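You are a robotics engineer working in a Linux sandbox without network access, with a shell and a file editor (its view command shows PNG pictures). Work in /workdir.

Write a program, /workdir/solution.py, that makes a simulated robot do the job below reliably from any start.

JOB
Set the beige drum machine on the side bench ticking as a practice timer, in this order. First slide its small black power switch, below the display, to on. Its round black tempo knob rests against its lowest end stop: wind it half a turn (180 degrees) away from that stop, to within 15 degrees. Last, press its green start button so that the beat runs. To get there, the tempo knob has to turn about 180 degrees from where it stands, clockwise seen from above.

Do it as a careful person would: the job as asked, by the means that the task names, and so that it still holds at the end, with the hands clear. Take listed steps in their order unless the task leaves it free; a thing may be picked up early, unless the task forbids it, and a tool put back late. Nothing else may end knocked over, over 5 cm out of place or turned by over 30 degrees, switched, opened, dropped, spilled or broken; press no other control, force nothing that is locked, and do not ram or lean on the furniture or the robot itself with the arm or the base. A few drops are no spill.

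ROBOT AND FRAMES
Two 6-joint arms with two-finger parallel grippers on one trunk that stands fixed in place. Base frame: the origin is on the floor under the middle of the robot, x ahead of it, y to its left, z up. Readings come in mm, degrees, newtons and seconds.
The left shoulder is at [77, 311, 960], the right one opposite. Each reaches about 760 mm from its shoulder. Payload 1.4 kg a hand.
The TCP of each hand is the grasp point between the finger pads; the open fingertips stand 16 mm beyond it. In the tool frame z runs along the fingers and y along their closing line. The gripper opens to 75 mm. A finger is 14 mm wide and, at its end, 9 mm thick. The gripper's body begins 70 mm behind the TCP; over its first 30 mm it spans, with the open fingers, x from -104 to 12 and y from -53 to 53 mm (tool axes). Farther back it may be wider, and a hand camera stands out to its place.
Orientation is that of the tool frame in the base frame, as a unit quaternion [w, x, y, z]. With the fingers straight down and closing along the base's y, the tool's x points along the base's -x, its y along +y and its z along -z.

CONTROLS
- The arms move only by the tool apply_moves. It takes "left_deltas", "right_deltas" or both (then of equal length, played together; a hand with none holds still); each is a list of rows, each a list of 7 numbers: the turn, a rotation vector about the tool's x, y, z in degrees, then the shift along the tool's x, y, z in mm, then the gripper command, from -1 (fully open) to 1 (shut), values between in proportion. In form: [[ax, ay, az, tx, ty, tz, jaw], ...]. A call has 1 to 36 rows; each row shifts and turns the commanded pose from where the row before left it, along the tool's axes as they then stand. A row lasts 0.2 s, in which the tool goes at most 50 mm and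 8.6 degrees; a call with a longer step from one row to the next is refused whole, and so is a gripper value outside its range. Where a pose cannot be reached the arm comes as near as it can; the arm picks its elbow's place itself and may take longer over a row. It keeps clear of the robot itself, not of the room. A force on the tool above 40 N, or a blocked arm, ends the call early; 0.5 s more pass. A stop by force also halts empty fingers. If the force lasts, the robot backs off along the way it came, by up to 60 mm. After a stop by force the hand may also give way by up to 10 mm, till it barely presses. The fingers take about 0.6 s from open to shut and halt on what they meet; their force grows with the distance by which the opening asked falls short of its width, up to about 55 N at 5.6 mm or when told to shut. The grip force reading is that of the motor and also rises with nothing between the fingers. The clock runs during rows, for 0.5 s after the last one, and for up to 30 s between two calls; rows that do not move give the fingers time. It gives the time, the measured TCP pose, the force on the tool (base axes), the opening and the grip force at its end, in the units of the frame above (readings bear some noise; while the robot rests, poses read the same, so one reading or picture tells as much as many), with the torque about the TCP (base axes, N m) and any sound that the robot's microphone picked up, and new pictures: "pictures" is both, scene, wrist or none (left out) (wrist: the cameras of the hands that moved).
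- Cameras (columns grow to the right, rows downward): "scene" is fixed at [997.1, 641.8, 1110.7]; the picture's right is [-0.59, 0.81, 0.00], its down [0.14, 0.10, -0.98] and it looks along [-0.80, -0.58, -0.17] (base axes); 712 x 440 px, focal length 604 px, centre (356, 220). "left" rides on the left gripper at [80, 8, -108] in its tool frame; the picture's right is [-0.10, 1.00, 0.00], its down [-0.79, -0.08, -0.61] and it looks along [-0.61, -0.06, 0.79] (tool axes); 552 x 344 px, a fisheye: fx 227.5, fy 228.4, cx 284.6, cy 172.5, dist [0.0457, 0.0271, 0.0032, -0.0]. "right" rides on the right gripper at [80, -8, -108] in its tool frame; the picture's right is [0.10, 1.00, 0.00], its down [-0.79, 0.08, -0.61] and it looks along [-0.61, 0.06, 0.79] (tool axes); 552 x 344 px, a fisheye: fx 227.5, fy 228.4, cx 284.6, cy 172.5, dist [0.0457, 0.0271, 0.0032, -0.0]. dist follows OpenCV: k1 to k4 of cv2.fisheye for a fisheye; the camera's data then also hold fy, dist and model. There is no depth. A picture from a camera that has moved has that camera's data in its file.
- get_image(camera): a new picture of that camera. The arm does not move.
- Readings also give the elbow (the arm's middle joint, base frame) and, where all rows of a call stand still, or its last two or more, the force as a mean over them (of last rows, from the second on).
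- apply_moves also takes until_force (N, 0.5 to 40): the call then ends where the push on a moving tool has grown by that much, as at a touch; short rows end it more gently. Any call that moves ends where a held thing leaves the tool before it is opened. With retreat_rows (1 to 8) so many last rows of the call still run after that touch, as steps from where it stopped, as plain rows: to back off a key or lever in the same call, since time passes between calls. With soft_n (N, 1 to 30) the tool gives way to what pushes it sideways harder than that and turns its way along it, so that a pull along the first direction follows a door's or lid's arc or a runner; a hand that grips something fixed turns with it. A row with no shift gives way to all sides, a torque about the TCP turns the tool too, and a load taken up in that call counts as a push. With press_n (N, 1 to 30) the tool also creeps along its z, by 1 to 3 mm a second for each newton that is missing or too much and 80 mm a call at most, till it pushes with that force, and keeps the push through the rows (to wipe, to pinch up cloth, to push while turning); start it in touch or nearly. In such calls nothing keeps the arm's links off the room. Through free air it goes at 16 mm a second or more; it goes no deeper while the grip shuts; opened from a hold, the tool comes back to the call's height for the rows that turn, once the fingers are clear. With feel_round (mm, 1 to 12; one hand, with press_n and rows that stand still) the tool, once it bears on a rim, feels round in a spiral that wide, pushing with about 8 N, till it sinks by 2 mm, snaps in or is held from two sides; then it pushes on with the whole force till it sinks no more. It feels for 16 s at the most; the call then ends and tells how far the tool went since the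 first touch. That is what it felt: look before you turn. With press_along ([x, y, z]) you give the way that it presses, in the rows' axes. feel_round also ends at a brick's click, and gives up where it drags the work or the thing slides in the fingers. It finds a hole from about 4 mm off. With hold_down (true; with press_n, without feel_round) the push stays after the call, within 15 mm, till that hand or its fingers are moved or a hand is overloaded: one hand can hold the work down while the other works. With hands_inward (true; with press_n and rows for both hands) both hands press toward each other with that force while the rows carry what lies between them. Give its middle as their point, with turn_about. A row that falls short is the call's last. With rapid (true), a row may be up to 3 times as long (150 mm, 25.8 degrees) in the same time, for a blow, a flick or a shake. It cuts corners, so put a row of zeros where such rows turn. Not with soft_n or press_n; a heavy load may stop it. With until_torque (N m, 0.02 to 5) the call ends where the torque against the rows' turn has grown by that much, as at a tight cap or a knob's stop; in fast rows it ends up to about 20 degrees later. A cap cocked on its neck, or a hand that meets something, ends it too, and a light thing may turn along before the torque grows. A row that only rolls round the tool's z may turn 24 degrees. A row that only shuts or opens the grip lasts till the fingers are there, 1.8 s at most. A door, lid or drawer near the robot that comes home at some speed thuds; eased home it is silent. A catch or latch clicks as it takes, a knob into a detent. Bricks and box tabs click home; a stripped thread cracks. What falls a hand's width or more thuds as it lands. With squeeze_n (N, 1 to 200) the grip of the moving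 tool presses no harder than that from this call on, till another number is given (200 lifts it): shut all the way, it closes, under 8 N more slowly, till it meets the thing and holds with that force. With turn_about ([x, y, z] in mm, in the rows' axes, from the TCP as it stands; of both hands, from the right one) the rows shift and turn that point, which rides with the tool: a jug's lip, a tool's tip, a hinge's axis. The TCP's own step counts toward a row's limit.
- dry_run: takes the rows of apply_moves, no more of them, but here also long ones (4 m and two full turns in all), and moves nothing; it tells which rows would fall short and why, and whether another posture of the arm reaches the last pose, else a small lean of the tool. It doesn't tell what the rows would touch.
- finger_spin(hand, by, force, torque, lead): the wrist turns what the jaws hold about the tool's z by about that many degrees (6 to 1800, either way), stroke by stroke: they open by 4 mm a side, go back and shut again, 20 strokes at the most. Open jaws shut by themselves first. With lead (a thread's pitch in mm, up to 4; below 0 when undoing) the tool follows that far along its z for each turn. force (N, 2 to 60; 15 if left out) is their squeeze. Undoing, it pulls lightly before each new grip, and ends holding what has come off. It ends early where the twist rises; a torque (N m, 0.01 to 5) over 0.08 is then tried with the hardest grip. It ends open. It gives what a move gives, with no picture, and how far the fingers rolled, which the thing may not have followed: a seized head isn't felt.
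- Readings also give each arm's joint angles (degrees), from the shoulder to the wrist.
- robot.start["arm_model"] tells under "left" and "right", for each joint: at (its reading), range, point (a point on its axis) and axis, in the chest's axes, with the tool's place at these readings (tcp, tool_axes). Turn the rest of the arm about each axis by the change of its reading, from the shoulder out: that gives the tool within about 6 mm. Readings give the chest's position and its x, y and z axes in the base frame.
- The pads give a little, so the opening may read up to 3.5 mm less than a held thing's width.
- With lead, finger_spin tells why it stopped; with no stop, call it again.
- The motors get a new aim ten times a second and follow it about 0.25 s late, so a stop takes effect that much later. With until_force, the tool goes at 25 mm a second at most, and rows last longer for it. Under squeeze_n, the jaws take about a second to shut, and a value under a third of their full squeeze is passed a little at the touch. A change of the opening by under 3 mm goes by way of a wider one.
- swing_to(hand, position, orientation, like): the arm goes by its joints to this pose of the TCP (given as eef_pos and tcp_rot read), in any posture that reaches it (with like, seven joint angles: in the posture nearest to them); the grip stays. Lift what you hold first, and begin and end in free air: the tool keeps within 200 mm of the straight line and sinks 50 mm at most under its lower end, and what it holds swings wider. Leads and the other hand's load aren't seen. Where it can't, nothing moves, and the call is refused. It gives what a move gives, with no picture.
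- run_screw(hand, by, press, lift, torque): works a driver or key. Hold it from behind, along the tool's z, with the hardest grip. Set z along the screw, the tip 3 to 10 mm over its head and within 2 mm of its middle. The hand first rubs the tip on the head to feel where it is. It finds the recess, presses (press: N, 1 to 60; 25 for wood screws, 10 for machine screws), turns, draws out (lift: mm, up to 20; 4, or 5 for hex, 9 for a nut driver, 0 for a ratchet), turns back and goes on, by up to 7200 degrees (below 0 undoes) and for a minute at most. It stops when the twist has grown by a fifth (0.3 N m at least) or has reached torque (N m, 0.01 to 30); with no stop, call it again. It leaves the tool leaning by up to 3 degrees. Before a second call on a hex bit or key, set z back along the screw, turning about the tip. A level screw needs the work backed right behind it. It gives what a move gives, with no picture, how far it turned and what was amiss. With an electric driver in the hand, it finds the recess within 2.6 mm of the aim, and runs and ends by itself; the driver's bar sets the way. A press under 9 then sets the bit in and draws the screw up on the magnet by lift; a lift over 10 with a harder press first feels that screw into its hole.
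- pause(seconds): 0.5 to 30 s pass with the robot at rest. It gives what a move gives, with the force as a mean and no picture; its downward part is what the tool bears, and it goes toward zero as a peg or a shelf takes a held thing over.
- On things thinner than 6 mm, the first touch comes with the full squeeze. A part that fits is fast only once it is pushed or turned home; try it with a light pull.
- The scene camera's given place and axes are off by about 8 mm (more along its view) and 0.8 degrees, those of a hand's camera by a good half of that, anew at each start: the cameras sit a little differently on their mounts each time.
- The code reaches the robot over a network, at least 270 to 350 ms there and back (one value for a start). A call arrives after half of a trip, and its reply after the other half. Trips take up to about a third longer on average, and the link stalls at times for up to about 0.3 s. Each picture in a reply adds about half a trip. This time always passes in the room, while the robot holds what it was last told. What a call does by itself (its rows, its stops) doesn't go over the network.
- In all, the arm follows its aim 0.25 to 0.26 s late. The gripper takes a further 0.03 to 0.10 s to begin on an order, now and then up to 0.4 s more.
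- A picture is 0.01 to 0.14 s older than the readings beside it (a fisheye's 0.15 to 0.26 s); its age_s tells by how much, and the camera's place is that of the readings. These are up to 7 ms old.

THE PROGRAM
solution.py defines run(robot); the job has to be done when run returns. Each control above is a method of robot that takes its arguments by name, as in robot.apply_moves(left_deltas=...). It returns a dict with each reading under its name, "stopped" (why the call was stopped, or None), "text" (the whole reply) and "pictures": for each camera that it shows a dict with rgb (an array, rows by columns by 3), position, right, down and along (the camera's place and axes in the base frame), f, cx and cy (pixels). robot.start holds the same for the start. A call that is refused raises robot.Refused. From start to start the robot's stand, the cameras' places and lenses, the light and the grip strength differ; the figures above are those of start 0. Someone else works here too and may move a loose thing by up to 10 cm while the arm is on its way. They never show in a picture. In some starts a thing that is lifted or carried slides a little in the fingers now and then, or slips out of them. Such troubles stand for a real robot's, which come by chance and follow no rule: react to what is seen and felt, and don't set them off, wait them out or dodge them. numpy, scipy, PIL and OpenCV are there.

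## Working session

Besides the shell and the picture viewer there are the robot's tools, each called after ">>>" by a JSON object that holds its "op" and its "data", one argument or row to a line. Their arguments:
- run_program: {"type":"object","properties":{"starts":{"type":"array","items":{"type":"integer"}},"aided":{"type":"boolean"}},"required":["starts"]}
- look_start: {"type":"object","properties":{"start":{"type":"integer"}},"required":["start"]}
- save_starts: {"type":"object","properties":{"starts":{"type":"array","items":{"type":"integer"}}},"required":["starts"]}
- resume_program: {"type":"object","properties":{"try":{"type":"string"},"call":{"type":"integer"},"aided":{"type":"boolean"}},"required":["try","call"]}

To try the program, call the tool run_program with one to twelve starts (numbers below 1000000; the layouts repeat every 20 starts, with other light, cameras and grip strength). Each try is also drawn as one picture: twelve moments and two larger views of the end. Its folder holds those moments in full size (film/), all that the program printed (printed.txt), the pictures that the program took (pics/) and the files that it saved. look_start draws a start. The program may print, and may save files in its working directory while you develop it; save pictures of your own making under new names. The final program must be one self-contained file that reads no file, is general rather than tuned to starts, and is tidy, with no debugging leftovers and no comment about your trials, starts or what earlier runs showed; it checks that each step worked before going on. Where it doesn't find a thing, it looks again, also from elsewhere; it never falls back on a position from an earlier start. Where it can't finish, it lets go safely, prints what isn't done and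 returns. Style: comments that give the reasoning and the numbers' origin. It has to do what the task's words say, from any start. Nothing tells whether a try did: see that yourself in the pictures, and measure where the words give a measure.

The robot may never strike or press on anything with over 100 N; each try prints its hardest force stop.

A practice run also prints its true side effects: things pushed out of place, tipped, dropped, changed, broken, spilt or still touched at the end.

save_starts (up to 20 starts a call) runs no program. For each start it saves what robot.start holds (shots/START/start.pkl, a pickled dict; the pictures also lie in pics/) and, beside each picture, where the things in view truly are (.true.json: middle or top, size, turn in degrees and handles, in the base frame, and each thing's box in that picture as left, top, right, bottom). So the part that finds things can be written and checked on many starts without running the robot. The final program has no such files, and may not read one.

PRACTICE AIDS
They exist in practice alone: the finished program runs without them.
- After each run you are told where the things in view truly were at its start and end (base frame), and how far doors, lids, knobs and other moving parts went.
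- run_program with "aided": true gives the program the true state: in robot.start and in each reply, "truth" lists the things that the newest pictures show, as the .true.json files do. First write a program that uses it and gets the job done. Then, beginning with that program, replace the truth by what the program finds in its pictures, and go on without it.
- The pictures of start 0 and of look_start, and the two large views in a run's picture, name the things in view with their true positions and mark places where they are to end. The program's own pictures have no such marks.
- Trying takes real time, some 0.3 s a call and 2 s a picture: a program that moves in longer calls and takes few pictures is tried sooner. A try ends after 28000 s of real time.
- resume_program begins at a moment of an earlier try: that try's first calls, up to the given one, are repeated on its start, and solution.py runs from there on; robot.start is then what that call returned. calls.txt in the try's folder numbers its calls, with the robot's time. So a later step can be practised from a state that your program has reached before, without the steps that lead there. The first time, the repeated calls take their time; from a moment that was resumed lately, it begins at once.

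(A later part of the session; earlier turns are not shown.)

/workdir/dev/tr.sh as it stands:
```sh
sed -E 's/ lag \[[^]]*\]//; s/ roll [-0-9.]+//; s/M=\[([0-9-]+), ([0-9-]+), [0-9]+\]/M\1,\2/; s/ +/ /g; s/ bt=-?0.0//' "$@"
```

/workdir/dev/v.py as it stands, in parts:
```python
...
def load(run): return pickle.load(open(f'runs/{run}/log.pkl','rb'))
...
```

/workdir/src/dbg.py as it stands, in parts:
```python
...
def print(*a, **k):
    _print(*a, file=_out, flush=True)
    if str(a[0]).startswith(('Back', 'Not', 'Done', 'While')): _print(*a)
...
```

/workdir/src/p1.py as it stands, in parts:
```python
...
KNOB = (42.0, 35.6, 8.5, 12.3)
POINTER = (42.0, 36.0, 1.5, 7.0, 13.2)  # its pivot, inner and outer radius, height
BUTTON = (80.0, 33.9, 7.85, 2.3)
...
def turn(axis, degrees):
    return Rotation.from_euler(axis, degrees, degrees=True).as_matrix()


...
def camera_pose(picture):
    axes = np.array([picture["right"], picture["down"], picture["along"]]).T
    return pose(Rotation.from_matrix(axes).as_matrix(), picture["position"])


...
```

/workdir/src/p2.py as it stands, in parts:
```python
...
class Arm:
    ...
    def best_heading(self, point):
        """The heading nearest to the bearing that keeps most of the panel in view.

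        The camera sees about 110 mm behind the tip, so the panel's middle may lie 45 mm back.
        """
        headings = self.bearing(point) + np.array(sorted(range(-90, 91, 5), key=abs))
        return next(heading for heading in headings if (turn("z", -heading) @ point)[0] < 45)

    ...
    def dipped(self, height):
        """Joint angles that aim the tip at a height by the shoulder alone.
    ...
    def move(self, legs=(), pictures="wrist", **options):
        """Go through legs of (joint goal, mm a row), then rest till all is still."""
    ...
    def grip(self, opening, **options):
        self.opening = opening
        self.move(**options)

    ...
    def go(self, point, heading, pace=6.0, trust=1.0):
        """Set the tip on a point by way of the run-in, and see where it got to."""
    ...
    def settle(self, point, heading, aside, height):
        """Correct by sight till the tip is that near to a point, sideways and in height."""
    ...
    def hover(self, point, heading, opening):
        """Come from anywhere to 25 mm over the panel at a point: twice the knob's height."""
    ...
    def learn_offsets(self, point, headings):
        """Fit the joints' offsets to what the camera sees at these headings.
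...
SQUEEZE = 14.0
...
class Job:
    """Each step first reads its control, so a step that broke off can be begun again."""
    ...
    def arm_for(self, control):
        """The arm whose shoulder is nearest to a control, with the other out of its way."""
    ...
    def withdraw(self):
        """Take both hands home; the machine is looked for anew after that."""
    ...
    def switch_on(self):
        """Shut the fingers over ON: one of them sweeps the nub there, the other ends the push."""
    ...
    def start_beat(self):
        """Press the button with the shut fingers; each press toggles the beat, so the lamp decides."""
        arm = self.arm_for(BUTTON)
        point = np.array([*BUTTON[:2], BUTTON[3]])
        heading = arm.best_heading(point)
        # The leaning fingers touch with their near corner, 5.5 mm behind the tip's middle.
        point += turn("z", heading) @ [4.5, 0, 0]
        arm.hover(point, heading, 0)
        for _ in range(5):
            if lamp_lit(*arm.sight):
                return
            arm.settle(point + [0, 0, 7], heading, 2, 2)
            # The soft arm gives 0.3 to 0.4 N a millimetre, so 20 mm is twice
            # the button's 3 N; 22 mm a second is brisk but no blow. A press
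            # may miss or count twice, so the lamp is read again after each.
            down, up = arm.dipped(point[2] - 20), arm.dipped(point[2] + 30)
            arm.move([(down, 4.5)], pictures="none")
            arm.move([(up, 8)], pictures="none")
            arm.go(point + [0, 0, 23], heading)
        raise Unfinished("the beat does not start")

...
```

```bash
cd /workdir && bash dev/tr.sh runs/024_start1161/trace.txt | tail -9 && cat > solution.py <<'E'
import pickle
def run(robot):
    print("\n".join(l for l in robot.start["text"].split("\n") if not l.startswith(("left","chest","truth","arm_model"))) [:1500])
    for t in robot.start.get("truth") or []:
        if t["name"] in ("start button","drum machine"): print(t)
    pickle.dump(robot.start, open("st.pkl","wb"))
E
```

```text
37 r t143 tip [ 39.7 37.5 5.4] hd 146.6 lean 10.6 w 17.4 F [-2.1 -1.9 0.1] sw=11.0 kn=121.8 M410,-1 -90 0.92/0.75 sl13.2 D0 p119 L1
40 r t154 tip [ 38.4 34.5 50.5] hd 116.9 lean 10.3 w 33.3 F [-3.3 -2.7 0.5] sw=11.0 kn=180.8 M410,-1 -90 0.98/0.84 sl11.8 D1 p180 L0
41 r t158 tip [ 75.1 40.3 59.3] hd 118.3 lean 10.7 w 33.3 F [-2.8 -0.6 0.8] sw=11.0 kn=180.8 M410,-1 -90 1.00/0.84 sl12.5 D1 p181 L0
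43 r t165 tip [ 80.2 37.4 23.7] hd 118.1 lean 9.8 w 0.2 F [-3. -0.6 0.2] sw=11.0 kn=180.8 M410,-1 -90 0.95/0.80 sl12.8 D1 p182 L0
44 r t169 tip [ 81.3 35.5 6.7] hd 118.1 lean 9.5 w 0.2 F [-4.2 -1.7 1.1] sw=11.0 kn=180.8 M410,-1 -90 0.91/0.78 sl13.0 D1 p181 L0
45 r t173 tip [ 78.8 37.2 9.3] hd 118.1 lean 9.7 w 0.2 F [-4.3 -2.1 -0.2] sw=11.0 kn=180.8 M410,-1 -90 0.91/0.78 sl13.0 D1 p183 L0
 TEXT 46 heard: click
48 r t182 tip [ 75.7 37.8 26.3] hd 118.7 lean 10.5 w 0.2 F [-3.8 -2.2 0.7] sw=11.0 kn=180.8 M411,-1 -90 0.96/0.81 sl12.5 D1 p180 L1
Done: switched on, knob wound half a turn, beat running.
```

>>> {"op": "resume_program", "data": {
  "try": "023_start1161",
  "call": 45,
  "aided": true
}}

```text
start 1161: the program ran to its end; ended at 163 s after 0 calls; force stops 0; side effects: start key is still touched; picture: runs/025_start1161/film.png
truly, at the start (base frame, mm): drum machine power switch middle [414.0, 78.0, 788.0], slid to 0.0 (shut 0.0, open 11.0); tempo knob middle [446.0, -42.0, 792.0], turned to 0.0 degrees (shut 0.0, open 270.0); start button middle [444.0, -80.0, 786.0], slid to -0.0 (shut 0.0, open 2.0); clap pad middle [374.0, -69.0, 787.0], slid to -0.0 (shut 0.0, open 2.0); hat pad middle [374.0, -23.0, 787.0], slid to -0.0 (shut 0.0, open 2.0); snare pad middle [374.0, 23.0, 787.0], slid to -0.0 (shut 0.0, open 2.0); drum machine middle [410.0, 0.0, 770.0], turned -90.0 degrees; kick pad middle [374.0, 69.0, 787.0], slid to -0.0 (shut 0.0, open 2.0); recorder power switch middle [609.0, -234.0, 786.0], slid to 0.0 (shut 0.0, open 11.0); blue jack plug middle [597.0, 430.0, 759.0], turned 126.0 degrees; blue jack plug middle [597.0, 370.0, 759.0], turned -129.0 degrees; field recorder middle [660.0, -230.0, 768.0], turned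 -79.0 degrees
truly, at the end (base frame, mm): drum machine power switch middle [414.0, 66.0, 788.0], slid to 11.0 (shut 0.0, open 11.0); tempo knob middle [446.0, -43.0, 792.0], turned to 181.2 degrees (shut 0.0, open 270.0); start button middle [444.0, -81.0, 785.0], slid to 1.5 (shut 0.0, open 2.0); clap pad middle [374.0, -70.0, 787.0], slid to -0.0 (shut 0.0, open 2.0); hat pad middle [374.0, -24.0, 787.0], slid to -0.0 (shut 0.0, open 2.0); drum machine middle [410.0, -1.0, 770.0], turned -90.0 degrees; snare pad middle [374.0, 22.0, 787.0], slid to -0.0 (shut 0.0, open 2.0); kick pad middle [374.0, 68.0, 787.0], slid to -0.0 (shut 0.0, open 2.0); recorder power switch middle [609.0, -234.0, 786.0], slid to 0.0 (shut 0.0, open 11.0); record button middle [631.0, -210.0, 784.0], slid to -0.0 (shut 0.0, open 2.0); recorder phantom power button middle [635.0, -235.0, 784.0], slid to -0.0 (shut 0.0, open 2.0); orange usb stick middle [562.0, 140.0, 757.0], turned -90.0 degrees; field recorder middle [660.0, -230.0, 768.0], turned -79.0 degrees; play button middle [640.0, -259.0, 784.0], slid to -0.0 (shut 0.0, open 2.0); headphone plug middle [610.0, -367.0, 759.0], turned 90.0 degrees; microphone plug middle [786.0, -176.0, 761.0], turned 60.0 degrees
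truly, parts that move: drum machine power switch slides from 0 (shut) to 11 (open) mm: 0 at the start, 0 to 11 on the way, 11 at the end; tempo knob turns from 0 (shut) to 270 (open) degrees: 0 at the start, 0 to 181.2 on the way, 181.2 at the end; start button slides from 0 (shut) to 2 (open) mm: -0 at the start, -0 to 1.5 on the way, 1.5 at the end; clap pad slides from 0 (shut) to 2 (open) mm: -0 at the start, -0 to -0 on the way, -0 at the end; hat pad slides from 0 (shut) to 2 (open) mm: -0 at the start, -0 to -0 on the way, -0 at the end; snare pad slides from 0 (shut) to 2 (open) mm: -0 at the start, -0 to -0 on the way, -0 at the end; kick pad slides from 0 (shut) to 2 (open) mm: -0 at the start, -0 to -0 on the way, -0 at the end; recorder power switch slides from 0 (shut) to 11 (open) mm: 0 at the start, 0 to 0 on the way, 0 at the end
time_s: 163.0
right_eef_pos: [445.7, -74.5, 804.0]
right_tcp_rot: [0.091, -0.282, 0.954, 0.034]
right_wrist_force: [-4.5, -1.4, 7.1]
right_mean force: [-4.53, -1.95, 6.94]
right_moment: [-0.04, 0.0, 0.02]
right_gripper_width: 0.2
right_grip_force: 43.3
right_joint angles: [30.1, 46.1, 0.0, 79.8, 43.1, 88.7, -2.7]
right_elbow: [242.7, -194.7, 1144.4]
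right joints allow a turn about the tool's z of: [120.0, -120.0]
heard: click, click, click
{'name': 'start button', 'centre': [444.0, -81.0, 785.0], 'handles': [[444.0, -81.0, 786.0]], 'moves': 'slides', 'axis': [0.0, 0.0, -1.0], 'now': 1.5, 'shut_open': [0.0, 2.0]}
{'name': 'drum machine', 'centre': [410.0, -1.0, 770.0], 'size': [216.0, 130.0, 34.0], 'yaw': -90.0, 'tilt': 0, 'foot_top_z': [753.0, 787.0]}
```

>>> {"op": "resume_program", "data": {
  "try": "023_start1161",
  "call": 44,
  "aided": true
}}

```text
start 1161: the program ran to its end; ended at 160 s after 0 calls; force stops 0; side effects: none; picture: runs/026_start1161/film.png
truly, at the start (base frame, mm): drum machine power switch middle [414.0, 78.0, 788.0], slid to 0.0 (shut 0.0, open 11.0); tempo knob middle [446.0, -42.0, 792.0], turned to 0.0 degrees (shut 0.0, open 270.0); start button middle [444.0, -80.0, 786.0], slid to -0.0 (shut 0.0, open 2.0); clap pad middle [374.0, -69.0, 787.0], slid to -0.0 (shut 0.0, open 2.0); hat pad middle [374.0, -23.0, 787.0], slid to -0.0 (shut 0.0, open 2.0); snare pad middle [374.0, 23.0, 787.0], slid to -0.0 (shut 0.0, open 2.0); drum machine middle [410.0, 0.0, 770.0], turned -90.0 degrees; kick pad middle [374.0, 69.0, 787.0], slid to -0.0 (shut 0.0, open 2.0); recorder power switch middle [609.0, -234.0, 786.0], slid to 0.0 (shut 0.0, open 11.0); blue jack plug middle [597.0, 430.0, 759.0], turned 126.0 degrees; blue jack plug middle [597.0, 370.0, 759.0], turned -129.0 degrees; field recorder middle [660.0, -230.0, 768.0], turned -79.0 degrees
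truly, at the end (base frame, mm): drum machine power switch middle [414.0, 66.0, 788.0], slid to 11.0 (shut 0.0, open 11.0); tempo knob middle [446.0, -43.0, 792.0], turned to 181.2 degrees (shut 0.0, open 270.0); start button middle [444.0, -81.0, 786.0], slid to -0.0 (shut 0.0, open 2.0); clap pad middle [374.0, -70.0, 787.0], slid to -0.0 (shut 0.0, open 2.0); hat pad middle [374.0, -24.0, 787.0], slid to -0.0 (shut 0.0, open 2.0); drum machine middle [410.0, -1.0, 770.0], turned -90.0 degrees; snare pad middle [374.0, 22.0, 787.0], slid to -0.0 (shut 0.0, open 2.0); kick pad middle [374.0, 68.0, 787.0], slid to -0.0 (shut 0.0, open 2.0); recorder power switch middle [609.0, -234.0, 786.0], slid to 0.0 (shut 0.0, open 11.0); record button middle [631.0, -210.0, 784.0], slid to -0.0 (shut 0.0, open 2.0); recorder phantom power button middle [635.0, -235.0, 784.0], slid to -0.0 (shut 0.0, open 2.0); orange usb stick middle [562.0, 140.0, 757.0], turned -90.0 degrees; field recorder middle [660.0, -230.0, 768.0], turned -79.0 degrees; play button middle [640.0, -259.0, 784.0], slid to -0.0 (shut 0.0, open 2.0); headphone plug middle [610.0, -367.0, 759.0], turned 90.0 degrees; yellow jack plug middle [597.0, 220.0, 759.0], turned -129.0 degrees
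truly, parts that move: drum machine power switch slides from 0 (shut) to 11 (open) mm: 0 at the start, 0 to 11 on the way, 11 at the end; tempo knob turns from 0 (shut) to 270 (open) degrees: 0 at the start, 0 to 181.2 on the way, 181.2 at the end; start button slides from 0 (shut) to 2 (open) mm: -0 at the start, -0 to -0 on the way, -0 at the end; clap pad slides from 0 (shut) to 2 (open) mm: -0 at the start, -0 to -0 on the way, -0 at the end; hat pad slides from 0 (shut) to 2 (open) mm: -0 at the start, -0 to -0 on the way, -0 at the end; snare pad slides from 0 (shut) to 2 (open) mm: -0 at the start, -0 to -0 on the way, -0 at the end; kick pad slides from 0 (shut) to 2 (open) mm: -0 at the start, -0 to -0 on the way, -0 at the end; recorder power switch slides from 0 (shut) to 11 (open) mm: 0 at the start, 0 to 0 on the way, 0 at the end
time_s: 159.8
right_eef_pos: [446.1, -73.8, 814.2]
right_tcp_rot: [0.103, -0.283, 0.953, 0.036]
right_wrist_force: [-3.3, -1.0, 1.1]
right_mean force: [-3.65, -1.8, 0.89]
right_moment: [-0.01, 0.04, 0.01]
right_gripper_width: 1.2
right_grip_force: 0.0
right_joint angles: [30.2, 44.1, 0.0, 80.9, 42.6, 88.8, -2.7]
right_elbow: [236.7, -197.7, 1151.4]
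right joints allow a turn about the tool's z of: [120.0, -120.0]
{'name': 'start button', 'centre': [444.0, -81.0, 786.0], 'handles': [[444.0, -81.0, 788.0]], 'moves': 'slides', 'axis': [0.0, 0.0, -1.0], 'now': -0.0, 'shut_open': [0.0, 2.0]}
{'name': 'drum machine', 'centre': [410.0, -1.0, 770.0], 'size': [216.0, 130.0, 34.0], 'yaw': -90.0, 'tilt': 0, 'foot_top_z': [753.0, 787.0]}
```

```bash
cd /workdir && python - <<'E'
import pickle,glob,re,numpy as np
for f in sorted(glob.glob('runs/0[12]*_start*/log.pkl')):
    try: L=pickle.load(open(f,'rb'))
    except Exception as e: continue
    if int(f[5:8])<17: continue
    # calls with right jaw==1 after the last open one
    out=[]
    for i,e in enumerate(L):
        a=e.get('args') or {}
        if 'right_deltas' in a and a['right_deltas'][-1][6]==1 and e['reply']['right_gripper_width']<6:
            h=re.findall(r'heard: (.*)',e['reply']['text'])
            out.append('%.1f/%.0f%s'%(e['reply']['right_gripper_width'],e['reply']['right_grip_force'],('*%d'%h[0].count('click')) if h else ''))
    print(f[5:-8],' '.join(out[:16]))
E
```

```text
017_start10 0.8/0 0.8/0 0.8/0 0.8/0*1 0.8/0 0.8/0 0.8/0*1 0.8/0 0.8/0
017_start11 0.8/0 0.8/0 0.8/0 0.9/0*1 0.8/0 0.8/0
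017_start12 0.0/42 0.0/42 0.0/42 0.0/42*1 0.0/43 0.0/43
017_start9 0.0/44 0.0/44 0.0/44 0.0/44*1 0.0/44 0.0/44
018_start13 0.1/45 0.1/45 0.1/46 0.1/45 0.0/44 0.0/44 0.0/44 0.0/44 0.0/44*1 0.0/43 0.0/43
018_start14 0.1/43 0.1/43 0.1/42 0.1/43
018_start15 0.2/44 0.2/44 0.2/44 0.2/44*3 0.2/44 0.2/44
019_start13 0.1/45 0.1/45 0.1/45 0.1/45*1 0.1/45 0.1/45
019_start14 0.1/43 0.1/43 0.1/42 0.1/43
019_start15 0.0/26 0.0/26 0.0/27 0.0/26*3 0.0/26*1 0.0/27
020_start15 0.3/45 0.3/45 0.3/45 0.3/45*1 0.3/46*1 0.3/45 0.3/46*3 0.3/45 0.3/45 0.3/45 0.3/45*2 0.3/45 0.3/45
020_start16 0.0/45 0.0/45 0.0/46 0.0/45 0.1/40 0.1/40 0.1/40 0.1/40*1 0.1/40 0.1/40 0.1/40*1 0.1/40 0.1/40
020_start17 0.0/42 0.0/42 0.0/43 0.0/42
021_start123 0.0/42 0.0/42 0.0/41 0.0/42*1 0.0/42 0.0/42 0.0/42
021_start20 0.2/39 0.2/39 0.2/40 0.2/39*1 0.2/39 0.2/38 0.2/38
021_start21 0.6/0 0.6/0 0.6/0 0.6/0*1 0.6/0 0.6/0 0.6/0
021_start22 1.2/0 1.2/0 1.2/0 0.0/43*3 0.0/43 0.0/43 0.0/44 0.0/44*1 0.0/43 0.0/43 0.0/43
021_start244 1.0/0 1.0/0 1.0/0 1.0/0 1.0/0*2 1.0/0 1.0/0 1.0/0 0.9/0*1 1.0/0 1.0/0 1.0/0
021_start365 0.2/45 0.2/44 0.2/44 0.2/45*1 0.2/45 0.2/45 0.2/45
021_start486 0.0/43 0.0/43 0.0/43 0.0/43*1 0.0/43 0.0/43 0.0/43
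021_start607 0.1/22 0.1/21 0.1/22 0.1/22 0.1/21 0.1/21*1 0.1/21 0.1/21 0.1/21
022_start10 0.0/44 0.0/44 0.0/45 0.0/44*1 0.0/44 0.0/45 0.0/44 0.0/45*1 0.0/44 0.0/44 0.0/44 0.0/45 0.0/45*1 0.0/45 0.0/45 0.0/45
022_start22 0.3/38 0.3/38 0.3/38 0.3/38*1 0.3/37 0.3/38 0.3/38 0.3/38*1 0.3/38 0.3/38 0.3/38 0.3/38*1 0.3/38 0.3/38 0.3/38 0.3/38*1
022_start244 0.0/42 0.0/42 0.0/43 0.0/43*1 0.0/42 0.0/42 0.0/43 0.0/42 0.0/42*1 0.0/42 0.0/42 0.0/42 0.0/42*1 0.0/42 0.0/42 0.0/42
024_start1161 0.2/43 0.2/43 0.2/43 0.2/43 0.2/43*1 0.2/44 0.2/43 0.2/43
```

```bash
cd /workdir && cat > src/exp_press.py <<'E'

import re, sys
def run(robot):
    job = Job(robot)
    job.switch_on()
    arm = job.arm_for(KNOB)
    p = np.array([*POINTER[:2], 5.0]); middle = arm.best_heading(p)
    arm.hover(p, middle, 33)
    arm.learn_offsets(p + [0, 0, 45], middle + np.array([0, -30, 30]))
    arm.grip(33, squeeze_n=SQUEEZE, pictures="none")
    point = np.array([*BUTTON[:2], BUTTON[3]]); heading = arm.best_heading(point)
    point += turn("z", heading) @ [4.5, 0, 0]
    arm.hover(point, heading, 0)
    res = {}
    for k in range(N):
        name, opening, pace = VARIANTS[k % len(VARIANTS)]
        if opening != arm.opening:
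            arm.grip(12, pictures="none"); arm.grip(opening, pictures="none")
        try:
            arm.go(point + [0, 0, 7], heading)
            arm.settle(point + [0, 0, 7], heading, 2, 2)
        except Unfinished as e:
            print('lost', e); break
        down, up = arm.dipped(point[2] - 20), arm.dipped(point[2] + 30)
        lag = arm.lag; tag = ''
        try: arm.move([(down, pace)], pictures="none", until_force=LIMIT)
        except Unfinished as e:
            arm.lag = lag; tag = 'S' + ''.join(re.findall(r'(\d+(?:\.\d)?) N', str(e))[:1])
            if not res.get('_msg'): res['_msg'] = [str(e)[:250]]
        c1 = ''.join(re.findall(r'heard: (.*)', arm.reply['text'])).count('click')
        f = arm.reply['right_wrist_force'][2]
        arm.move([(up, 8)], pictures="none")
        c2 = ''.join(re.findall(r'heard: (.*)', arm.reply['text'])).count('click')
        res.setdefault(name, []).append(f'{c1}{"+%d" % c2 if c2 else ""}{tag}/{f:.0f}')
    job.withdraw()
    for n, v in res.items(): print(n, ' '.join(v))
N = 32; LIMIT = 15
VARIANTS = [('shut4.5', 0, 4.5), ('shut2', 0, 2.0), ('gap4.5', 3.5, 4.5), ('gap2', 3.5, 2.0)]
E
cat src/p1.py src/p2.py src/exp_press.py > solution.py
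```

```text
(no output)
```

>>> {"op": "run_program", "data": {
  "starts": [1161,22,15],
  "aided": true
}}

```text
start 1161: the program ran to its end; ended at 524 s after 163 calls; force stops 0; side effects: none; picture: runs/027_start1161/film.png
truly, at the start (base frame, mm): drum machine power switch middle [414.0, 78.0, 788.0], slid to 0.0 (shut 0.0, open 11.0); tempo knob middle [446.0, -42.0, 792.0], turned to 0.0 degrees (shut 0.0, open 270.0); start button middle [444.0, -80.0, 786.0], slid to -0.0 (shut 0.0, open 2.0); clap pad middle [374.0, -69.0, 787.0], slid to -0.0 (shut 0.0, open 2.0); hat pad middle [374.0, -23.0, 787.0], slid to -0.0 (shut 0.0, open 2.0); snare pad middle [374.0, 23.0, 787.0], slid to -0.0 (shut 0.0, open 2.0); drum machine middle [410.0, 0.0, 770.0], turned -90.0 degrees; kick pad middle [374.0, 69.0, 787.0], slid to -0.0 (shut 0.0, open 2.0); recorder power switch middle [609.0, -234.0, 786.0], slid to 0.0 (shut 0.0, open 11.0); blue jack plug middle [597.0, 430.0, 759.0], turned 126.0 degrees; blue jack plug middle [597.0, 370.0, 759.0], turned -129.0 degrees; field recorder middle [660.0, -230.0, 768.0], turned -79.0 degrees
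truly, at the end (base frame, mm): drum machine power switch middle [414.0, 66.0, 788.0], slid to 11.0 (shut 0.0, open 11.0); tempo knob middle [446.0, -43.0, 792.0], turned to 0.0 degrees (shut 0.0, open 270.0); start button middle [444.0, -81.0, 786.0], slid to -0.0 (shut 0.0, open 2.0); clap pad middle [374.0, -70.0, 787.0], slid to -0.0 (shut 0.0, open 2.0); kick pad middle [374.0, 68.0, 787.0], slid to -0.0 (shut 0.0, open 2.0); hat pad middle [374.0, -24.0, 787.0], slid to -0.0 (shut 0.0, open 2.0); snare pad middle [374.0, 22.0, 787.0], slid to -0.0 (shut 0.0, open 2.0); recorder power switch middle [609.0, -234.0, 786.0], slid to 0.0 (shut 0.0, open 11.0); yellow jack plug middle [597.0, 280.0, 759.0], turned 126.0 degrees; blue jack plug middle [597.0, 370.0, 759.0], turned -129.0 degrees; yellow jack plug middle [597.0, 220.0, 759.0], turned -129.0 degrees; drum machine middle [410.0, -1.0, 770.0], turned -90.0 degrees; orange usb stick middle [562.0, 140.0, 757.0], turned -90.0 degrees; headphone plug middle [610.0, -367.0, 759.0], turned 90.0 degrees; record button middle [631.0, -210.0, 784.0], slid to -0.0 (shut 0.0, open 2.0); play button middle [640.0, -259.0, 784.0], slid to -0.0 (shut 0.0, open 2.0)
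truly, parts that move: drum machine power switch slides from 0 (shut) to 11 (open) mm: 0 at the start, 0 to 11 on the way, 11 at the end; tempo knob turns from 0 (shut) to 270 (open) degrees: 0 at the start, 0 to 0 on the way, 0 at the end; start button slides from 0 (shut) to 2 (open) mm: -0 at the start, -0 to 1.5 on the way, -0 at the end; clap pad slides from 0 (shut) to 2 (open) mm: -0 at the start, -0 to -0 on the way, -0 at the end; hat pad slides from 0 (shut) to 2 (open) mm: -0 at the start, -0 to -0 on the way, -0 at the end; snare pad slides from 0 (shut) to 2 (open) mm: -0 at the start, -0 to -0 on the way, -0 at the end; kick pad slides from 0 (shut) to 2 (open) mm: -0 at the start, -0 to -0 on the way, -0 at the end; recorder power switch slides from 0 (shut) to 11 (open) mm: 0 at the start, 0 to 0 on the way, 0 at the end
shut4.5 1/8 1/7 1/7 1/8 1/8 1/8 2/6 1/7
shut2 1/7 1/7 1/7 1/8 1/8 1/7 1/8 1/7
gap4.5 1/7 1/8 1/7 1/8 1/7 1/7 1/8 1/8
gap2 1/7 1/6 1/7 1/7 1/8 1/7 1/8 1/8

start 22: the program ran to its end; ended at 495 s after 155 calls; force stops 0; side effects: none; picture: runs/027_start22/film.png
truly, at the start (base frame, mm): tempo knob middle [496.0, -42.0, 792.0], turned to 0.0 degrees (shut 0.0, open 270.0); start button middle [494.0, -80.0, 786.0], slid to -0.0 (shut 0.0, open 2.0); clap pad middle [424.0, -69.0, 787.0], slid to -0.0 (shut 0.0, open 2.0); hat pad middle [424.0, -23.0, 787.0], slid to -0.0 (shut 0.0, open 2.0); snare pad middle [424.0, 23.0, 787.0], slid to -0.0 (shut 0.0, open 2.0); drum machine middle [460.0, 0.0, 770.0], turned -90.0 degrees; kick pad middle [424.0, 69.0, 787.0], slid to -0.0 (shut 0.0, open 2.0)
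truly, at the end (base frame, mm): drum machine power switch middle [463.0, 65.0, 788.0], slid to 11.0 (shut 0.0, open 11.0); tempo knob middle [495.0, -44.0, 792.0], turned to 0.0 degrees (shut 0.0, open 270.0); start button middle [494.0, -82.0, 786.0], slid to -0.0 (shut 0.0, open 2.0); clap pad middle [424.0, -72.0, 787.0], slid to -0.0 (shut 0.0, open 2.0); kick pad middle [423.0, 66.0, 787.0], slid to -0.0 (shut 0.0, open 2.0); hat pad middle [423.0, -26.0, 787.0], slid to -0.0 (shut 0.0, open 2.0); snare pad middle [423.0, 20.0, 787.0], slid to -0.0 (shut 0.0, open 2.0); drum machine middle [459.0, -2.0, 770.0], turned -90.0 degrees; recorder power switch middle [659.0, -234.0, 786.0], slid to 0.0 (shut 0.0, open 11.0); yellow jack plug middle [647.0, 280.0, 759.0], turned 126.0 degrees; orange usb stick middle [612.0, 140.0, 757.0], turned -90.0 degrees; blue jack plug middle [647.0, 370.0, 759.0], turned -129.0 degrees; yellow jack plug middle [647.0, 220.0, 759.0], turned -129.0 degrees; headphone plug middle [660.0, -367.0, 759.0], turned 90.0 degrees; record button middle [681.0, -210.0, 784.0], slid to -0.0 (shut 0.0, open 2.0); play button middle [690.0, -259.0, 784.0], slid to -0.0 (shut 0.0, open 2.0)
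truly, parts that move: tempo knob turns from 0 (shut) to 270 (open) degrees: 0 at the start, 0 to 0 on the way, 0 at the end; start button slides from 0 (shut) to 2 (open) mm: -0 at the start, -0 to 1.5 on the way, -0 at the end; clap pad slides from 0 (shut) to 2 (open) mm: -0 at the start, -0 to -0 on the way, -0 at the end; hat pad slides from 0 (shut) to 2 (open) mm: -0 at the start, -0 to -0 on the way, -0 at the end; snare pad slides from 0 (shut) to 2 (open) mm: -0 at the start, -0 to -0 on the way, -0 at the end; kick pad slides from 0 (shut) to 2 (open) mm: -0 at the start, -0 to -0 on the way, -0 at the end; drum machine power switch slides from 0 (shut) to 11 (open) mm: 0 at the start, 0 to 11 on the way, 11 at the end; play button slides from 0 (shut) to 2 (open) mm: -0 at the start, -0 to -0 on the way, -0 at the end
shut4.5 1/7 1/6 1/6 1/6 1/6 1/7 1/6 2/6
shut2 1/6 1/6 1/5 1/7 1/7 1/6 1/7 1/6
gap4.5 3/7 1/6 1/7 1/6 1/6 1/6 1/4 2/6
gap2 1/6 1/7 1/7 1/6 1/6 1/7 1/6 1/5

start 15: the program ran to its end; ended at 538 s after 174 calls; force stops 0; side effects: none; picture: runs/027_start15/film.png
truly, at the start (base frame, mm): drum machine power switch middle [514.0, 78.0, 788.0], slid to 0.0 (shut 0.0, open 11.0); tempo knob middle [546.0, -42.0, 792.0], turned to 0.0 degrees (shut 0.0, open 270.0); start button middle [544.0, -80.0, 786.0], slid to -0.0 (shut 0.0, open 2.0); clap pad middle [474.0, -69.0, 787.0], slid to -0.0 (shut 0.0, open 2.0); hat pad middle [474.0, -23.0, 787.0], slid to -0.0 (shut 0.0, open 2.0); kick pad middle [474.0, 69.0, 787.0], slid to -0.0 (shut 0.0, open 2.0); snare pad middle [474.0, 23.0, 787.0], slid to -0.0 (shut 0.0, open 2.0); drum machine middle [510.0, 0.0, 770.0], turned -90.0 degrees
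truly, at the end (base frame, mm): drum machine power switch middle [512.0, 68.0, 788.0], slid to 11.0 (shut 0.0, open 11.0); tempo knob middle [545.0, -41.0, 792.0], turned to 0.0 degrees (shut 0.0, open 270.0); start button middle [543.0, -79.0, 786.0], slid to -0.0 (shut 0.0, open 2.0); kick pad middle [472.0, 70.0, 787.0], slid to -0.0 (shut 0.0, open 2.0); clap pad middle [473.0, -68.0, 787.0], slid to -0.0 (shut 0.0, open 2.0); snare pad middle [473.0, 24.0, 787.0], slid to -0.0 (shut 0.0, open 2.0); hat pad middle [473.0, -22.0, 787.0], slid to -0.0 (shut 0.0, open 2.0); drum machine middle [509.0, 1.0, 770.0], turned -90.0 degrees
truly, parts that move: drum machine power switch slides from 0 (shut) to 11 (open) mm: 0 at the start, 0 to 11 on the way, 11 at the end; tempo knob turns from 0 (shut) to 270 (open) degrees: 0 at the start, 0 to 0 on the way, 0 at the end; start button slides from 0 (shut) to 2 (open) mm: -0 at the start, -0 to 1.5 on the way, -0 at the end; clap pad slides from 0 (shut) to 2 (open) mm: -0 at the start, -0 to -0 on the way, -0 at the end; hat pad slides from 0 (shut) to 2 (open) mm: -0 at the start, -0 to -0 on the way, -0 at the end; kick pad slides from 0 (shut) to 2 (open) mm: -0 at the start, -0 to -0 on the way, -0 at the end; snare pad slides from 0 (shut) to 2 (open) mm: -0 at the start, -0 to -0 on the way, -0 at the end; record button slides from 0 (shut) to 2 (open) mm: -0 at the start, -0 to -0 on the way, -0 at the end
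_msg the right arm did not finish a move: stopped in row 5 (right hand): the force on the tool changed by as much as was asked; the commanded pose now lies on the row's line, as far along as the tool got
shut4.5 1S/1 1S/-0 1/6 2/6 1/6 1S/1 1/5 1/5
shut2 1/6 1/6 1/6 1/6 1+1/6 1/6 1/6 1S/-0
gap4.5 1S/0 1/6 2S/0 1/6 1/7 1S/1 2S/2 2S/1
gap2 1/6 1S/0 1S/1 1/5 0S/0 0S/-1 1/6 1/8
```

```bash
cd /workdir && python - <<'E'
s=open('src/exp_press.py').read()
s=s.replace("name, opening, pace = VARIANTS","name, opening, pace, limit = VARIANTS")
s=s.replace('pictures="none", until_force=LIMIT)','pictures="none", **(dict(until_force=limit) if limit else {}))')
s=s[:s.index('N = 32')]+"""N = 50
VARIANTS = [('p4.5 u22', 0, 4.5, 22), ('p2 u22', 0, 2.0, 22), ('p2 free', 0, 2.0, 0), ('p1.2 u22', 0, 1.2, 22), ('p3 free', 0, 3.0, 0)]
"""
s=s.replace("""            if not res.get('_msg'): res['_msg'] = [str(e)[:250]]\n""","")
s=s.replace("/{f:.0f}'","'")
open('src/exp_press.py','w').write(s)
E
cat src/p1.py src/p2.py src/exp_press.py > solution.py
```

```text
(no output)
```

>>> {"op": "run_program", "data": {
  "starts": [15,1766,1524,1887,2008,244],
  "aided": true
}}

```text
start 15: the program ran to its end; ended at 703 s after 190 calls; force stops 0; side effects: none; picture: runs/028_start15/film.png
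truly, at the start (base frame, mm): drum machine power switch middle [514.0, 78.0, 788.0], slid to 0.0 (shut 0.0, open 11.0); tempo knob middle [546.0, -42.0, 792.0], turned to 0.0 degrees (shut 0.0, open 270.0); start button middle [544.0, -80.0, 786.0], slid to -0.0 (shut 0.0, open 2.0); clap pad middle [474.0, -69.0, 787.0], slid to -0.0 (shut 0.0, open 2.0); hat pad middle [474.0, -23.0, 787.0], slid to -0.0 (shut 0.0, open 2.0); kick pad middle [474.0, 69.0, 787.0], slid to -0.0 (shut 0.0, open 2.0); snare pad middle [474.0, 23.0, 787.0], slid to -0.0 (shut 0.0, open 2.0); drum machine middle [510.0, 0.0, 770.0], turned -90.0 degrees
truly, at the end (base frame, mm): drum machine power switch middle [514.0, 66.0, 788.0], slid to 11.0 (shut 0.0, open 11.0); tempo knob middle [547.0, -43.0, 792.0], turned to 0.0 degrees (shut 0.0, open 270.0); start button middle [545.0, -81.0, 786.0], slid to -0.0 (shut 0.0, open 2.0); clap pad middle [475.0, -70.0, 787.0], slid to -0.0 (shut 0.0, open 2.0); kick pad middle [474.0, 68.0, 787.0], slid to -0.0 (shut 0.0, open 2.0); hat pad middle [475.0, -24.0, 787.0], slid to -0.0 (shut 0.0, open 2.0); snare pad middle [474.0, 22.0, 787.0], slid to -0.0 (shut 0.0, open 2.0); drum machine middle [510.0, -1.0, 770.0], turned -90.0 degrees
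truly, parts that move: drum machine power switch slides from 0 (shut) to 11 (open) mm: 0 at the start, 0 to 11 on the way, 11 at the end; tempo knob turns from 0 (shut) to 270 (open) degrees: 0 at the start, 0 to 0 on the way, 0 at the end; start button slides from 0 (shut) to 2 (open) mm: -0 at the start, -0 to 1.5 on the way, -0 at the end; clap pad slides from 0 (shut) to 2 (open) mm: -0 at the start, -0 to -0 on the way, -0 at the end; hat pad slides from 0 (shut) to 2 (open) mm: -0 at the start, -0 to -0 on the way, -0 at the end; kick pad slides from 0 (shut) to 2 (open) mm: -0 at the start, -0 to -0 on the way, -0 at the end; snare pad slides from 0 (shut) to 2 (open) mm: -0 at the start, -0 to -0 on the way, -0 at the end; record button slides from 0 (shut) to 2 (open) mm: -0 at the start, -0 to -0 on the way, -0 at the end
p4.5 u22 1+1 1 2 1 1 2 1 1+1 1 2
p2 u22 1+1 1 1 1 1 1 1 1 1 1
p2 free 1 1 1 1 1 1 1 1 1 1
p1.2 u22 1 1 1 1 1 1 1 1 1 1
p3 free 1 1 1 1 1 1 1 1 1 1

start 1766: the program ran to its end; ended at 751 s after 208 calls; force stops 0; side effects: none; picture: runs/028_start1766/film.png
truly, at the start (base frame, mm): drum machine power switch middle [514.0, 78.0, 788.0], slid to 0.0 (shut 0.0, open 11.0); tempo knob middle [546.0, -42.0, 792.0], turned to 0.0 degrees (shut 0.0, open 270.0); start button middle [544.0, -80.0, 786.0], slid to -0.0 (shut 0.0, open 2.0); kick pad middle [474.0, 69.0, 787.0], slid to -0.0 (shut 0.0, open 2.0); clap pad middle [474.0, -69.0, 787.0], slid to -0.0 (shut 0.0, open 2.0); snare pad middle [474.0, 23.0, 787.0], slid to -0.0 (shut 0.0, open 2.0); hat pad middle [474.0, -23.0, 787.0], slid to -0.0 (shut 0.0, open 2.0); drum machine middle [510.0, 0.0, 770.0], turned -90.0 degrees
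truly, at the end (base frame, mm): drum machine power switch middle [514.0, 66.0, 788.0], slid to 11.0 (shut 0.0, open 11.0); tempo knob middle [547.0, -42.0, 792.0], turned to 0.0 degrees (shut 0.0, open 270.0); start button middle [545.0, -80.0, 786.0], slid to -0.0 (shut 0.0, open 2.0); clap pad middle [475.0, -70.0, 787.0], slid to -0.0 (shut 0.0, open 2.0); kick pad middle [474.0, 68.0, 787.0], slid to -0.0 (shut 0.0, open 2.0); hat pad middle [475.0, -24.0, 787.0], slid to -0.0 (shut 0.0, open 2.0); snare pad middle [474.0, 22.0, 787.0], slid to -0.0 (shut 0.0, open 2.0); drum machine middle [510.0, -1.0, 770.0], turned -90.0 degrees
truly, parts that move: drum machine power switch slides from 0 (shut) to 11 (open) mm: 0 at the start, 0 to 11 on the way, 11 at the end; tempo knob turns from 0 (shut) to 270 (open) degrees: 0 at the start, 0 to 0 on the way, 0 at the end; start button slides from 0 (shut) to 2 (open) mm: -0 at the start, -0 to 1.5 on the way, -0 at the end; kick pad slides from 0 (shut) to 2 (open) mm: -0 at the start, -0 to -0 on the way, -0 at the end; clap pad slides from 0 (shut) to 2 (open) mm: -0 at the start, -0 to -0 on the way, -0 at the end; snare pad slides from 0 (shut) to 2 (open) mm: -0 at the start, -0 to -0 on the way, -0 at the end; hat pad slides from 0 (shut) to 2 (open) mm: -0 at the start, -0 to -0 on the way, -0 at the end; record button slides from 0 (shut) to 2 (open) mm: -0 at the start, -0 to -0 on the way, -0 at the end
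p4.5 u22 1 1 1 1 1 1 1 1 1 1
p2 u22 2 1 2 1 1 1 1 1 1 1
p2 free 2+1 1 1 1+1 1 1 1 1 1 1
p1.2 u22 1 1 1 1 1 1 1 1 2 1
p3 free 1 1 1 1 1 1+1 1 1 1 1+1

start 1524: the program ran to its end; ended at 746 s after 197 calls; force stops 0; side effects: none; picture: runs/028_start1524/film.png
truly, at the start (base frame, mm): drum machine power switch middle [414.0, 78.0, 788.0], slid to 0.0 (shut 0.0, open 11.0); tempo knob middle [446.0, -42.0, 792.0], turned to 0.0 degrees (shut 0.0, open 270.0); start button middle [444.0, -80.0, 786.0], slid to -0.0 (shut 0.0, open 2.0); clap pad middle [374.0, -69.0, 787.0], slid to -0.0 (shut 0.0, open 2.0); kick pad middle [374.0, 69.0, 787.0], slid to -0.0 (shut 0.0, open 2.0); hat pad middle [374.0, -23.0, 787.0], slid to -0.0 (shut 0.0, open 2.0); snare pad middle [374.0, 23.0, 787.0], slid to -0.0 (shut 0.0, open 2.0); drum machine middle [410.0, 0.0, 770.0], turned -90.0 degrees; orange usb stick middle [562.0, 140.0, 757.0], turned -90.0 degrees; yellow jack plug middle [597.0, 220.0, 759.0], turned -129.0 degrees; recorder power switch middle [609.0, -234.0, 786.0], slid to 0.0 (shut 0.0, open 11.0)
truly, at the end (base frame, mm): drum machine power switch middle [414.0, 65.0, 788.0], slid to 11.0 (shut 0.0, open 11.0); tempo knob middle [446.0, -44.0, 792.0], turned to 0.0 degrees (shut 0.0, open 270.0); start button middle [444.0, -82.0, 786.0], slid to -0.0 (shut 0.0, open 2.0); clap pad middle [374.0, -71.0, 787.0], slid to -0.0 (shut 0.0, open 2.0); kick pad middle [374.0, 67.0, 787.0], slid to -0.0 (shut 0.0, open 2.0); hat pad middle [374.0, -25.0, 787.0], slid to -0.0 (shut 0.0, open 2.0); snare pad middle [374.0, 21.0, 787.0], slid to -0.0 (shut 0.0, open 2.0); recorder power switch middle [609.0, -234.0,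 786.0], slid to 0.0 (shut 0.0, open 11.0); yellow jack plug middle [597.0, 280.0, 759.0], turned 126.0 degrees; headphone plug middle [610.0, -367.0, 759.0], turned 90.0 degrees; blue jack plug middle [597.0, 370.0, 759.0], turned -129.0 degrees; yellow jack plug middle [597.0, 220.0, 759.0], turned -129.0 degrees; play button middle [640.0, -259.0, 784.0], slid to -0.0 (shut 0.0, open 2.0); record button middle [631.0, -210.0, 784.0], slid to -0.0 (shut 0.0, open 2.0); orange usb stick middle [562.0, 140.0, 757.0], turned -90.0 degrees; drum machine middle [410.0, -2.0, 770.0], turned -90.0 degrees
truly, parts that move: drum machine power switch slides from 0 (shut) to 11 (open) mm: 0 at the start, 0 to 11 on the way, 11 at the end; tempo knob turns from 0 (shut) to 270 (open) degrees: 0 at the start, 0 to 0 on the way, 0 at the end; start button slides from 0 (shut) to 2 (open) mm: -0 at the start, -0 to 1.5 on the way, -0 at the end; clap pad slides from 0 (shut) to 2 (open) mm: -0 at the start, -0 to -0 on the way, -0 at the end; kick pad slides from 0 (shut) to 2 (open) mm: -0 at the start, -0 to -0 on the way, -0 at the end; hat pad slides from 0 (shut) to 2 (open) mm: -0 at the start, -0 to -0 on the way, -0 at the end; snare pad slides from 0 (shut) to 2 (open) mm: -0 at the start, -0 to -0 on the way, -0 at the end; recorder power switch slides from 0 (shut) to 11 (open) mm: 0 at the start, 0 to 0 on the way, 0 at the end
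p4.5 u22 1 1 1 1 1 1 1 1 1 1
p2 u22 1 1 1 1 1 1 1 1 1 1
p2 free 1 1 1 1 1 1 1 2 1 1
p1.2 u22 1 2 1 1 1 1 1 1 1 1
p3 free 1 1 1 1 1 1 1 1 1 1

start 1887: the program ran to its end; ended at 811 s after 216 calls; force stops 0; side effects: none; picture: runs/028_start1887/film.png
truly, at the start (base frame, mm): drum machine power switch middle [414.0, 78.0, 788.0], slid to 0.0 (shut 0.0, open 11.0); tempo knob middle [446.0, -42.0, 792.0], turned to 0.0 degrees (shut 0.0, open 270.0); start button middle [444.0, -80.0, 786.0], slid to -0.0 (shut 0.0, open 2.0); clap pad middle [374.0, -69.0, 787.0], slid to -0.0 (shut 0.0, open 2.0); hat pad middle [374.0, -23.0, 787.0], slid to -0.0 (shut 0.0, open 2.0); snare pad middle [374.0, 23.0, 787.0], slid to -0.0 (shut 0.0, open 2.0); kick pad middle [374.0, 69.0, 787.0], slid to -0.0 (shut 0.0, open 2.0); drum machine middle [410.0, 0.0, 770.0], turned -90.0 degrees; blue jack plug middle [597.0, 430.0, 759.0], turned 126.0 degrees; blue jack plug middle [597.0, 370.0, 759.0], turned -129.0 degrees
truly, at the end (base frame, mm): drum machine power switch middle [414.0, 66.0, 788.0], slid to 11.0 (shut 0.0, open 11.0); tempo knob middle [446.0, -43.0, 792.0], turned to 0.0 degrees (shut 0.0, open 270.0); start button middle [444.0, -81.0, 786.0], slid to -0.0 (shut 0.0, open 2.0); clap pad middle [374.0, -70.0, 787.0], slid to -0.0 (shut 0.0, open 2.0); kick pad middle [374.0, 68.0, 787.0], slid to -0.0 (shut 0.0, open 2.0); hat pad middle [374.0, -24.0, 787.0], slid to -0.0 (shut 0.0, open 2.0); snare pad middle [374.0, 22.0, 787.0], slid to -0.0 (shut 0.0, open 2.0); recorder power switch middle [609.0, -234.0, 786.0], slid to 0.0 (shut 0.0, open 11.0); yellow jack plug middle [597.0, 280.0, 759.0], turned 126.0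 degrees; blue jack plug middle [597.0, 370.0, 759.0], turned -129.0 degrees; yellow jack plug middle [597.0, 220.0, 759.0], turned -129.0 degrees; orange usb stick middle [562.0, 140.0, 757.0], turned -90.0 degrees; drum machine middle [410.0, -1.0, 770.0], turned -90.0 degrees; headphone plug middle [610.0, -367.0, 759.0], turned 90.0 degrees; record button middle [631.0, -210.0, 784.0], slid to -0.0 (shut 0.0, open 2.0); play button middle [640.0, -259.0, 784.0], slid to -0.0 (shut 0.0, open 2.0)
truly, parts that move: drum machine power switch slides from 0 (shut) to 11 (open) mm: 0 at the start, 0 to 11 on the way, 11 at the end; tempo knob turns from 0 (shut) to 270 (open) degrees: 0 at the start, 0 to 0 on the way, 0 at the end; start button slides from 0 (shut) to 2 (open) mm: -0 at the start, -0 to 1.5 on the way, -0 at the end; clap pad slides from 0 (shut) to 2 (open) mm: -0 at the start, -0 to -0 on the way, -0 at the end; hat pad slides from 0 (shut) to 2 (open) mm: -0 at the start, -0 to -0 on the way, -0 at the end; snare pad slides from 0 (shut) to 2 (open) mm: -0 at the start, -0 to -0 on the way, -0 at the end; kick pad slides from 0 (shut) to 2 (open) mm: -0 at the start, -0 to -0 on the way, -0 at the end; recorder power switch slides from 0 (shut) to 11 (open) mm: 0 at the start, 0 to 0 on the way, 0 at the end
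p4.5 u22 1 1 1 1 1 1 1 1 1 1
p2 u22 1 1 1 1 1 1 1 1 1 1
p2 free 1 1 1 1 1 1 1 1 1 1
p1.2 u22 1 1 1 1 1 1 1 1 1 1
p3 free 1 1 1 1 1 1 1 1 1 1

start 2008: the program ran to its end; ended at 692 s after 186 calls; force stops 0; side effects: none; picture: runs/028_start2008/film.png
truly, at the start (base frame, mm): drum machine power switch middle [464.0, 78.0, 788.0], slid to 0.0 (shut 0.0, open 11.0); tempo knob middle [496.0, -42.0, 792.0], turned to 0.0 degrees (shut 0.0, open 270.0); start button middle [494.0, -80.0, 786.0], slid to -0.0 (shut 0.0, open 2.0); clap pad middle [424.0, -69.0, 787.0], slid to -0.0 (shut 0.0, open 2.0); hat pad middle [424.0, -23.0, 787.0], slid to -0.0 (shut 0.0, open 2.0); snare pad middle [424.0, 23.0, 787.0], slid to -0.0 (shut 0.0, open 2.0); kick pad middle [424.0, 69.0, 787.0], slid to -0.0 (shut 0.0, open 2.0); drum machine middle [460.0, 0.0, 770.0], turned -90.0 degrees
truly, at the end (base frame, mm): drum machine power switch middle [464.0, 66.0, 788.0], slid to 11.0 (shut 0.0, open 11.0); tempo knob middle [496.0, -43.0, 792.0], turned to 0.0 degrees (shut 0.0, open 270.0); start button middle [494.0, -81.0, 786.0], slid to -0.0 (shut 0.0, open 2.0); kick pad middle [424.0, 68.0, 787.0], slid to -0.0 (shut 0.0, open 2.0); clap pad middle [424.0, -70.0, 787.0], slid to -0.0 (shut 0.0, open 2.0); snare pad middle [424.0, 22.0, 787.0], slid to -0.0 (shut 0.0, open 2.0); hat pad middle [424.0, -24.0, 787.0], slid to -0.0 (shut 0.0, open 2.0); drum machine middle [460.0, -1.0, 770.0], turned -90.0 degrees; yellow jack plug middle [647.0, 280.0, 759.0], turned 126.0 degrees; recorder power switch middle [659.0, -234.0, 786.0], slid to 0.0 (shut 0.0, open 11.0); orange usb stick middle [612.0, 140.0, 757.0], turned -90.0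 degrees; blue jack plug middle [647.0, 370.0, 759.0], turned -129.0 degrees; yellow jack plug middle [647.0, 220.0, 759.0], turned -129.0 degrees; blue jack plug middle [647.0, 430.0, 759.0], turned 126.0 degrees; headphone plug middle [660.0, -367.0, 759.0], turned 90.0 degrees
truly, parts that move: drum machine power switch slides from 0 (shut) to 11 (open) mm: 0 at the start, 0 to 11 on the way, 11 at the end; tempo knob turns from 0 (shut) to 270 (open) degrees: 0 at the start, 0 to 0 on the way, 0 at the end; start button slides from 0 (shut) to 2 (open) mm: -0 at the start, -0 to 1.5 on the way, -0 at the end; clap pad slides from 0 (shut) to 2 (open) mm: -0 at the start, -0 to -0 on the way, -0 at the end; hat pad slides from 0 (shut) to 2 (open) mm: -0 at the start, -0 to -0 on the way, -0 at the end; snare pad slides from 0 (shut) to 2 (open) mm: -0 at the start, -0 to -0 on the way, -0 at the end; kick pad slides from 0 (shut) to 2 (open) mm: -0 at the start, -0 to -0 on the way, -0 at the end; recorder power switch slides from 0 (shut) to 11 (open) mm: 0 at the start, 0 to 0 on the way, 0 at the end
p4.5 u22 1 1 1 1 1 2 2 1 1 1
p2 u22 1 1 1 1 1 1 1 1 1 1
p2 free 1 1 1 1 1 1 1 1 1 1
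p1.2 u22 1 1 1 1 1 1 1 1 1 1
p3 free 1 1 1 1 1 1 1 1 1 1

start 244: the program ran to its end; ended at 735 s after 195 calls; force stops 0; side effects: none; picture: runs/028_start244/film.png
truly, at the start (base frame, mm): drum machine power switch middle [414.0, 78.0, 788.0], slid to 0.0 (shut 0.0, open 11.0); tempo knob middle [446.0, -42.0, 792.0], turned to 0.0 degrees (shut 0.0, open 270.0); start button middle [444.0, -80.0, 786.0], slid to -0.0 (shut 0.0, open 2.0); clap pad middle [374.0, -69.0, 787.0], slid to -0.0 (shut 0.0, open 2.0); hat pad middle [374.0, -23.0, 787.0], slid to -0.0 (shut 0.0, open 2.0); snare pad middle [374.0, 23.0, 787.0], slid to -0.0 (shut 0.0, open 2.0); drum machine middle [410.0, 0.0, 770.0], turned -90.0 degrees; kick pad middle [374.0, 69.0, 787.0], slid to -0.0 (shut 0.0, open 2.0); blue jack plug middle [597.0, 430.0, 759.0], turned 126.0 degrees; blue jack plug middle [597.0, 370.0, 759.0], turned -129.0 degrees
truly, at the end (base frame, mm): drum machine power switch middle [414.0, 65.0, 788.0], slid to 11.0 (shut 0.0, open 11.0); tempo knob middle [446.0, -44.0, 792.0], turned to 0.0 degrees (shut 0.0, open 270.0); start button middle [444.0, -82.0, 786.0], slid to -0.0 (shut 0.0, open 2.0); clap pad middle [374.0, -71.0, 787.0], slid to -0.0 (shut 0.0, open 2.0); kick pad middle [374.0, 67.0, 787.0], slid to -0.0 (shut 0.0, open 2.0); hat pad middle [374.0, -25.0, 787.0], slid to -0.0 (shut 0.0, open 2.0); snare pad middle [374.0, 21.0, 787.0], slid to -0.0 (shut 0.0, open 2.0); recorder power switch middle [609.0, -234.0, 786.0], slid to 0.0 (shut 0.0, open 11.0); yellow jack plug middle [597.0, 280.0, 759.0], turned 126.0 degrees; blue jack plug middle [597.0, 370.0, 759.0], turned -129.0 degrees; yellow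 jack plug middle [597.0, 220.0, 759.0], turned -129.0 degrees; drum machine middle [410.0, -2.0, 770.0], turned -90.0 degrees; orange usb stick middle [562.0, 140.0, 757.0], turned -90.0 degrees; headphone plug middle [610.0, -367.0, 759.0], turned 90.0 degrees; record button middle [631.0, -210.0, 784.0], slid to -0.0 (shut 0.0, open 2.0); play button middle [640.0, -259.0, 784.0], slid to -0.0 (shut 0.0, open 2.0)
truly, parts that move: drum machine power switch slides from 0 (shut) to 11 (open) mm: 0 at the start, 0 to 11 on the way, 11 at the end; tempo knob turns from 0 (shut) to 270 (open) degrees: 0 at the start, 0 to 0 on the way, 0 at the end; start button slides from 0 (shut) to 2 (open) mm: -0 at the start, -0 to 1.5 on the way, -0 at the end; clap pad slides from 0 (shut) to 2 (open) mm: -0 at the start, -0 to -0 on the way, -0 at the end; hat pad slides from 0 (shut) to 2 (open) mm: -0 at the start, -0 to -0 on the way, -0 at the end; snare pad slides from 0 (shut) to 2 (open) mm: -0 at the start, -0 to -0 on the way, -0 at the end; kick pad slides from 0 (shut) to 2 (open) mm: -0 at the start, -0 to -0 on the way, -0 at the end; record button slides from 0 (shut) to 2 (open) mm: -0 at the start, -0 to -0 on the way, -0 at the end
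p4.5 u22 1 1 1 1 1 1 1 1 1 1
p2 u22 1 1 1 1 1 1 1 1 1 1
p2 free 1 1 1 1 1 1 1 1 1 1
p1.2 u22 1 1 1 1 1 1 1 1 1 1
p3 free 1 1 1 1 1 1 1 1 1 1
```

```bash
cd /workdir && python - <<'E'
s=open('src/p2.py').read()
old='''            # the button's 3 N; 22 mm a second is brisk but no blow. A press
            # may miss or count twice, so the lamp is read again after each.
'''
new='''            # the button's 3 N; at 12 mm a second the tip lands gently. A press
            # may miss or count twice, so the lamp is read again after each.
'''
assert old in s; s=s.replace(old,new)
assert '[(down, 4.5)]' in s; s=s.replace('[(down, 4.5)]','[(down, 2.4)]')
open('src/p2.py','w').write(s)
E
cat > src/exp_look.py <<'E'

_sp = search_panel
_n = [0]
def search_panel(picture, free):
    view = _sp(picture, free); _n[0] += 1
    if _n[0] <= 9:
        print('look', _n[0], None if view is None else np.round((camera_pose(picture) @ view)[:3, 3]))
    return None if _n[0] <= SKIP else view
SKIP = 6
E
cat src/p1.py src/p2.py src/exp_look.py > solution.py
```

```text
(no output)
```

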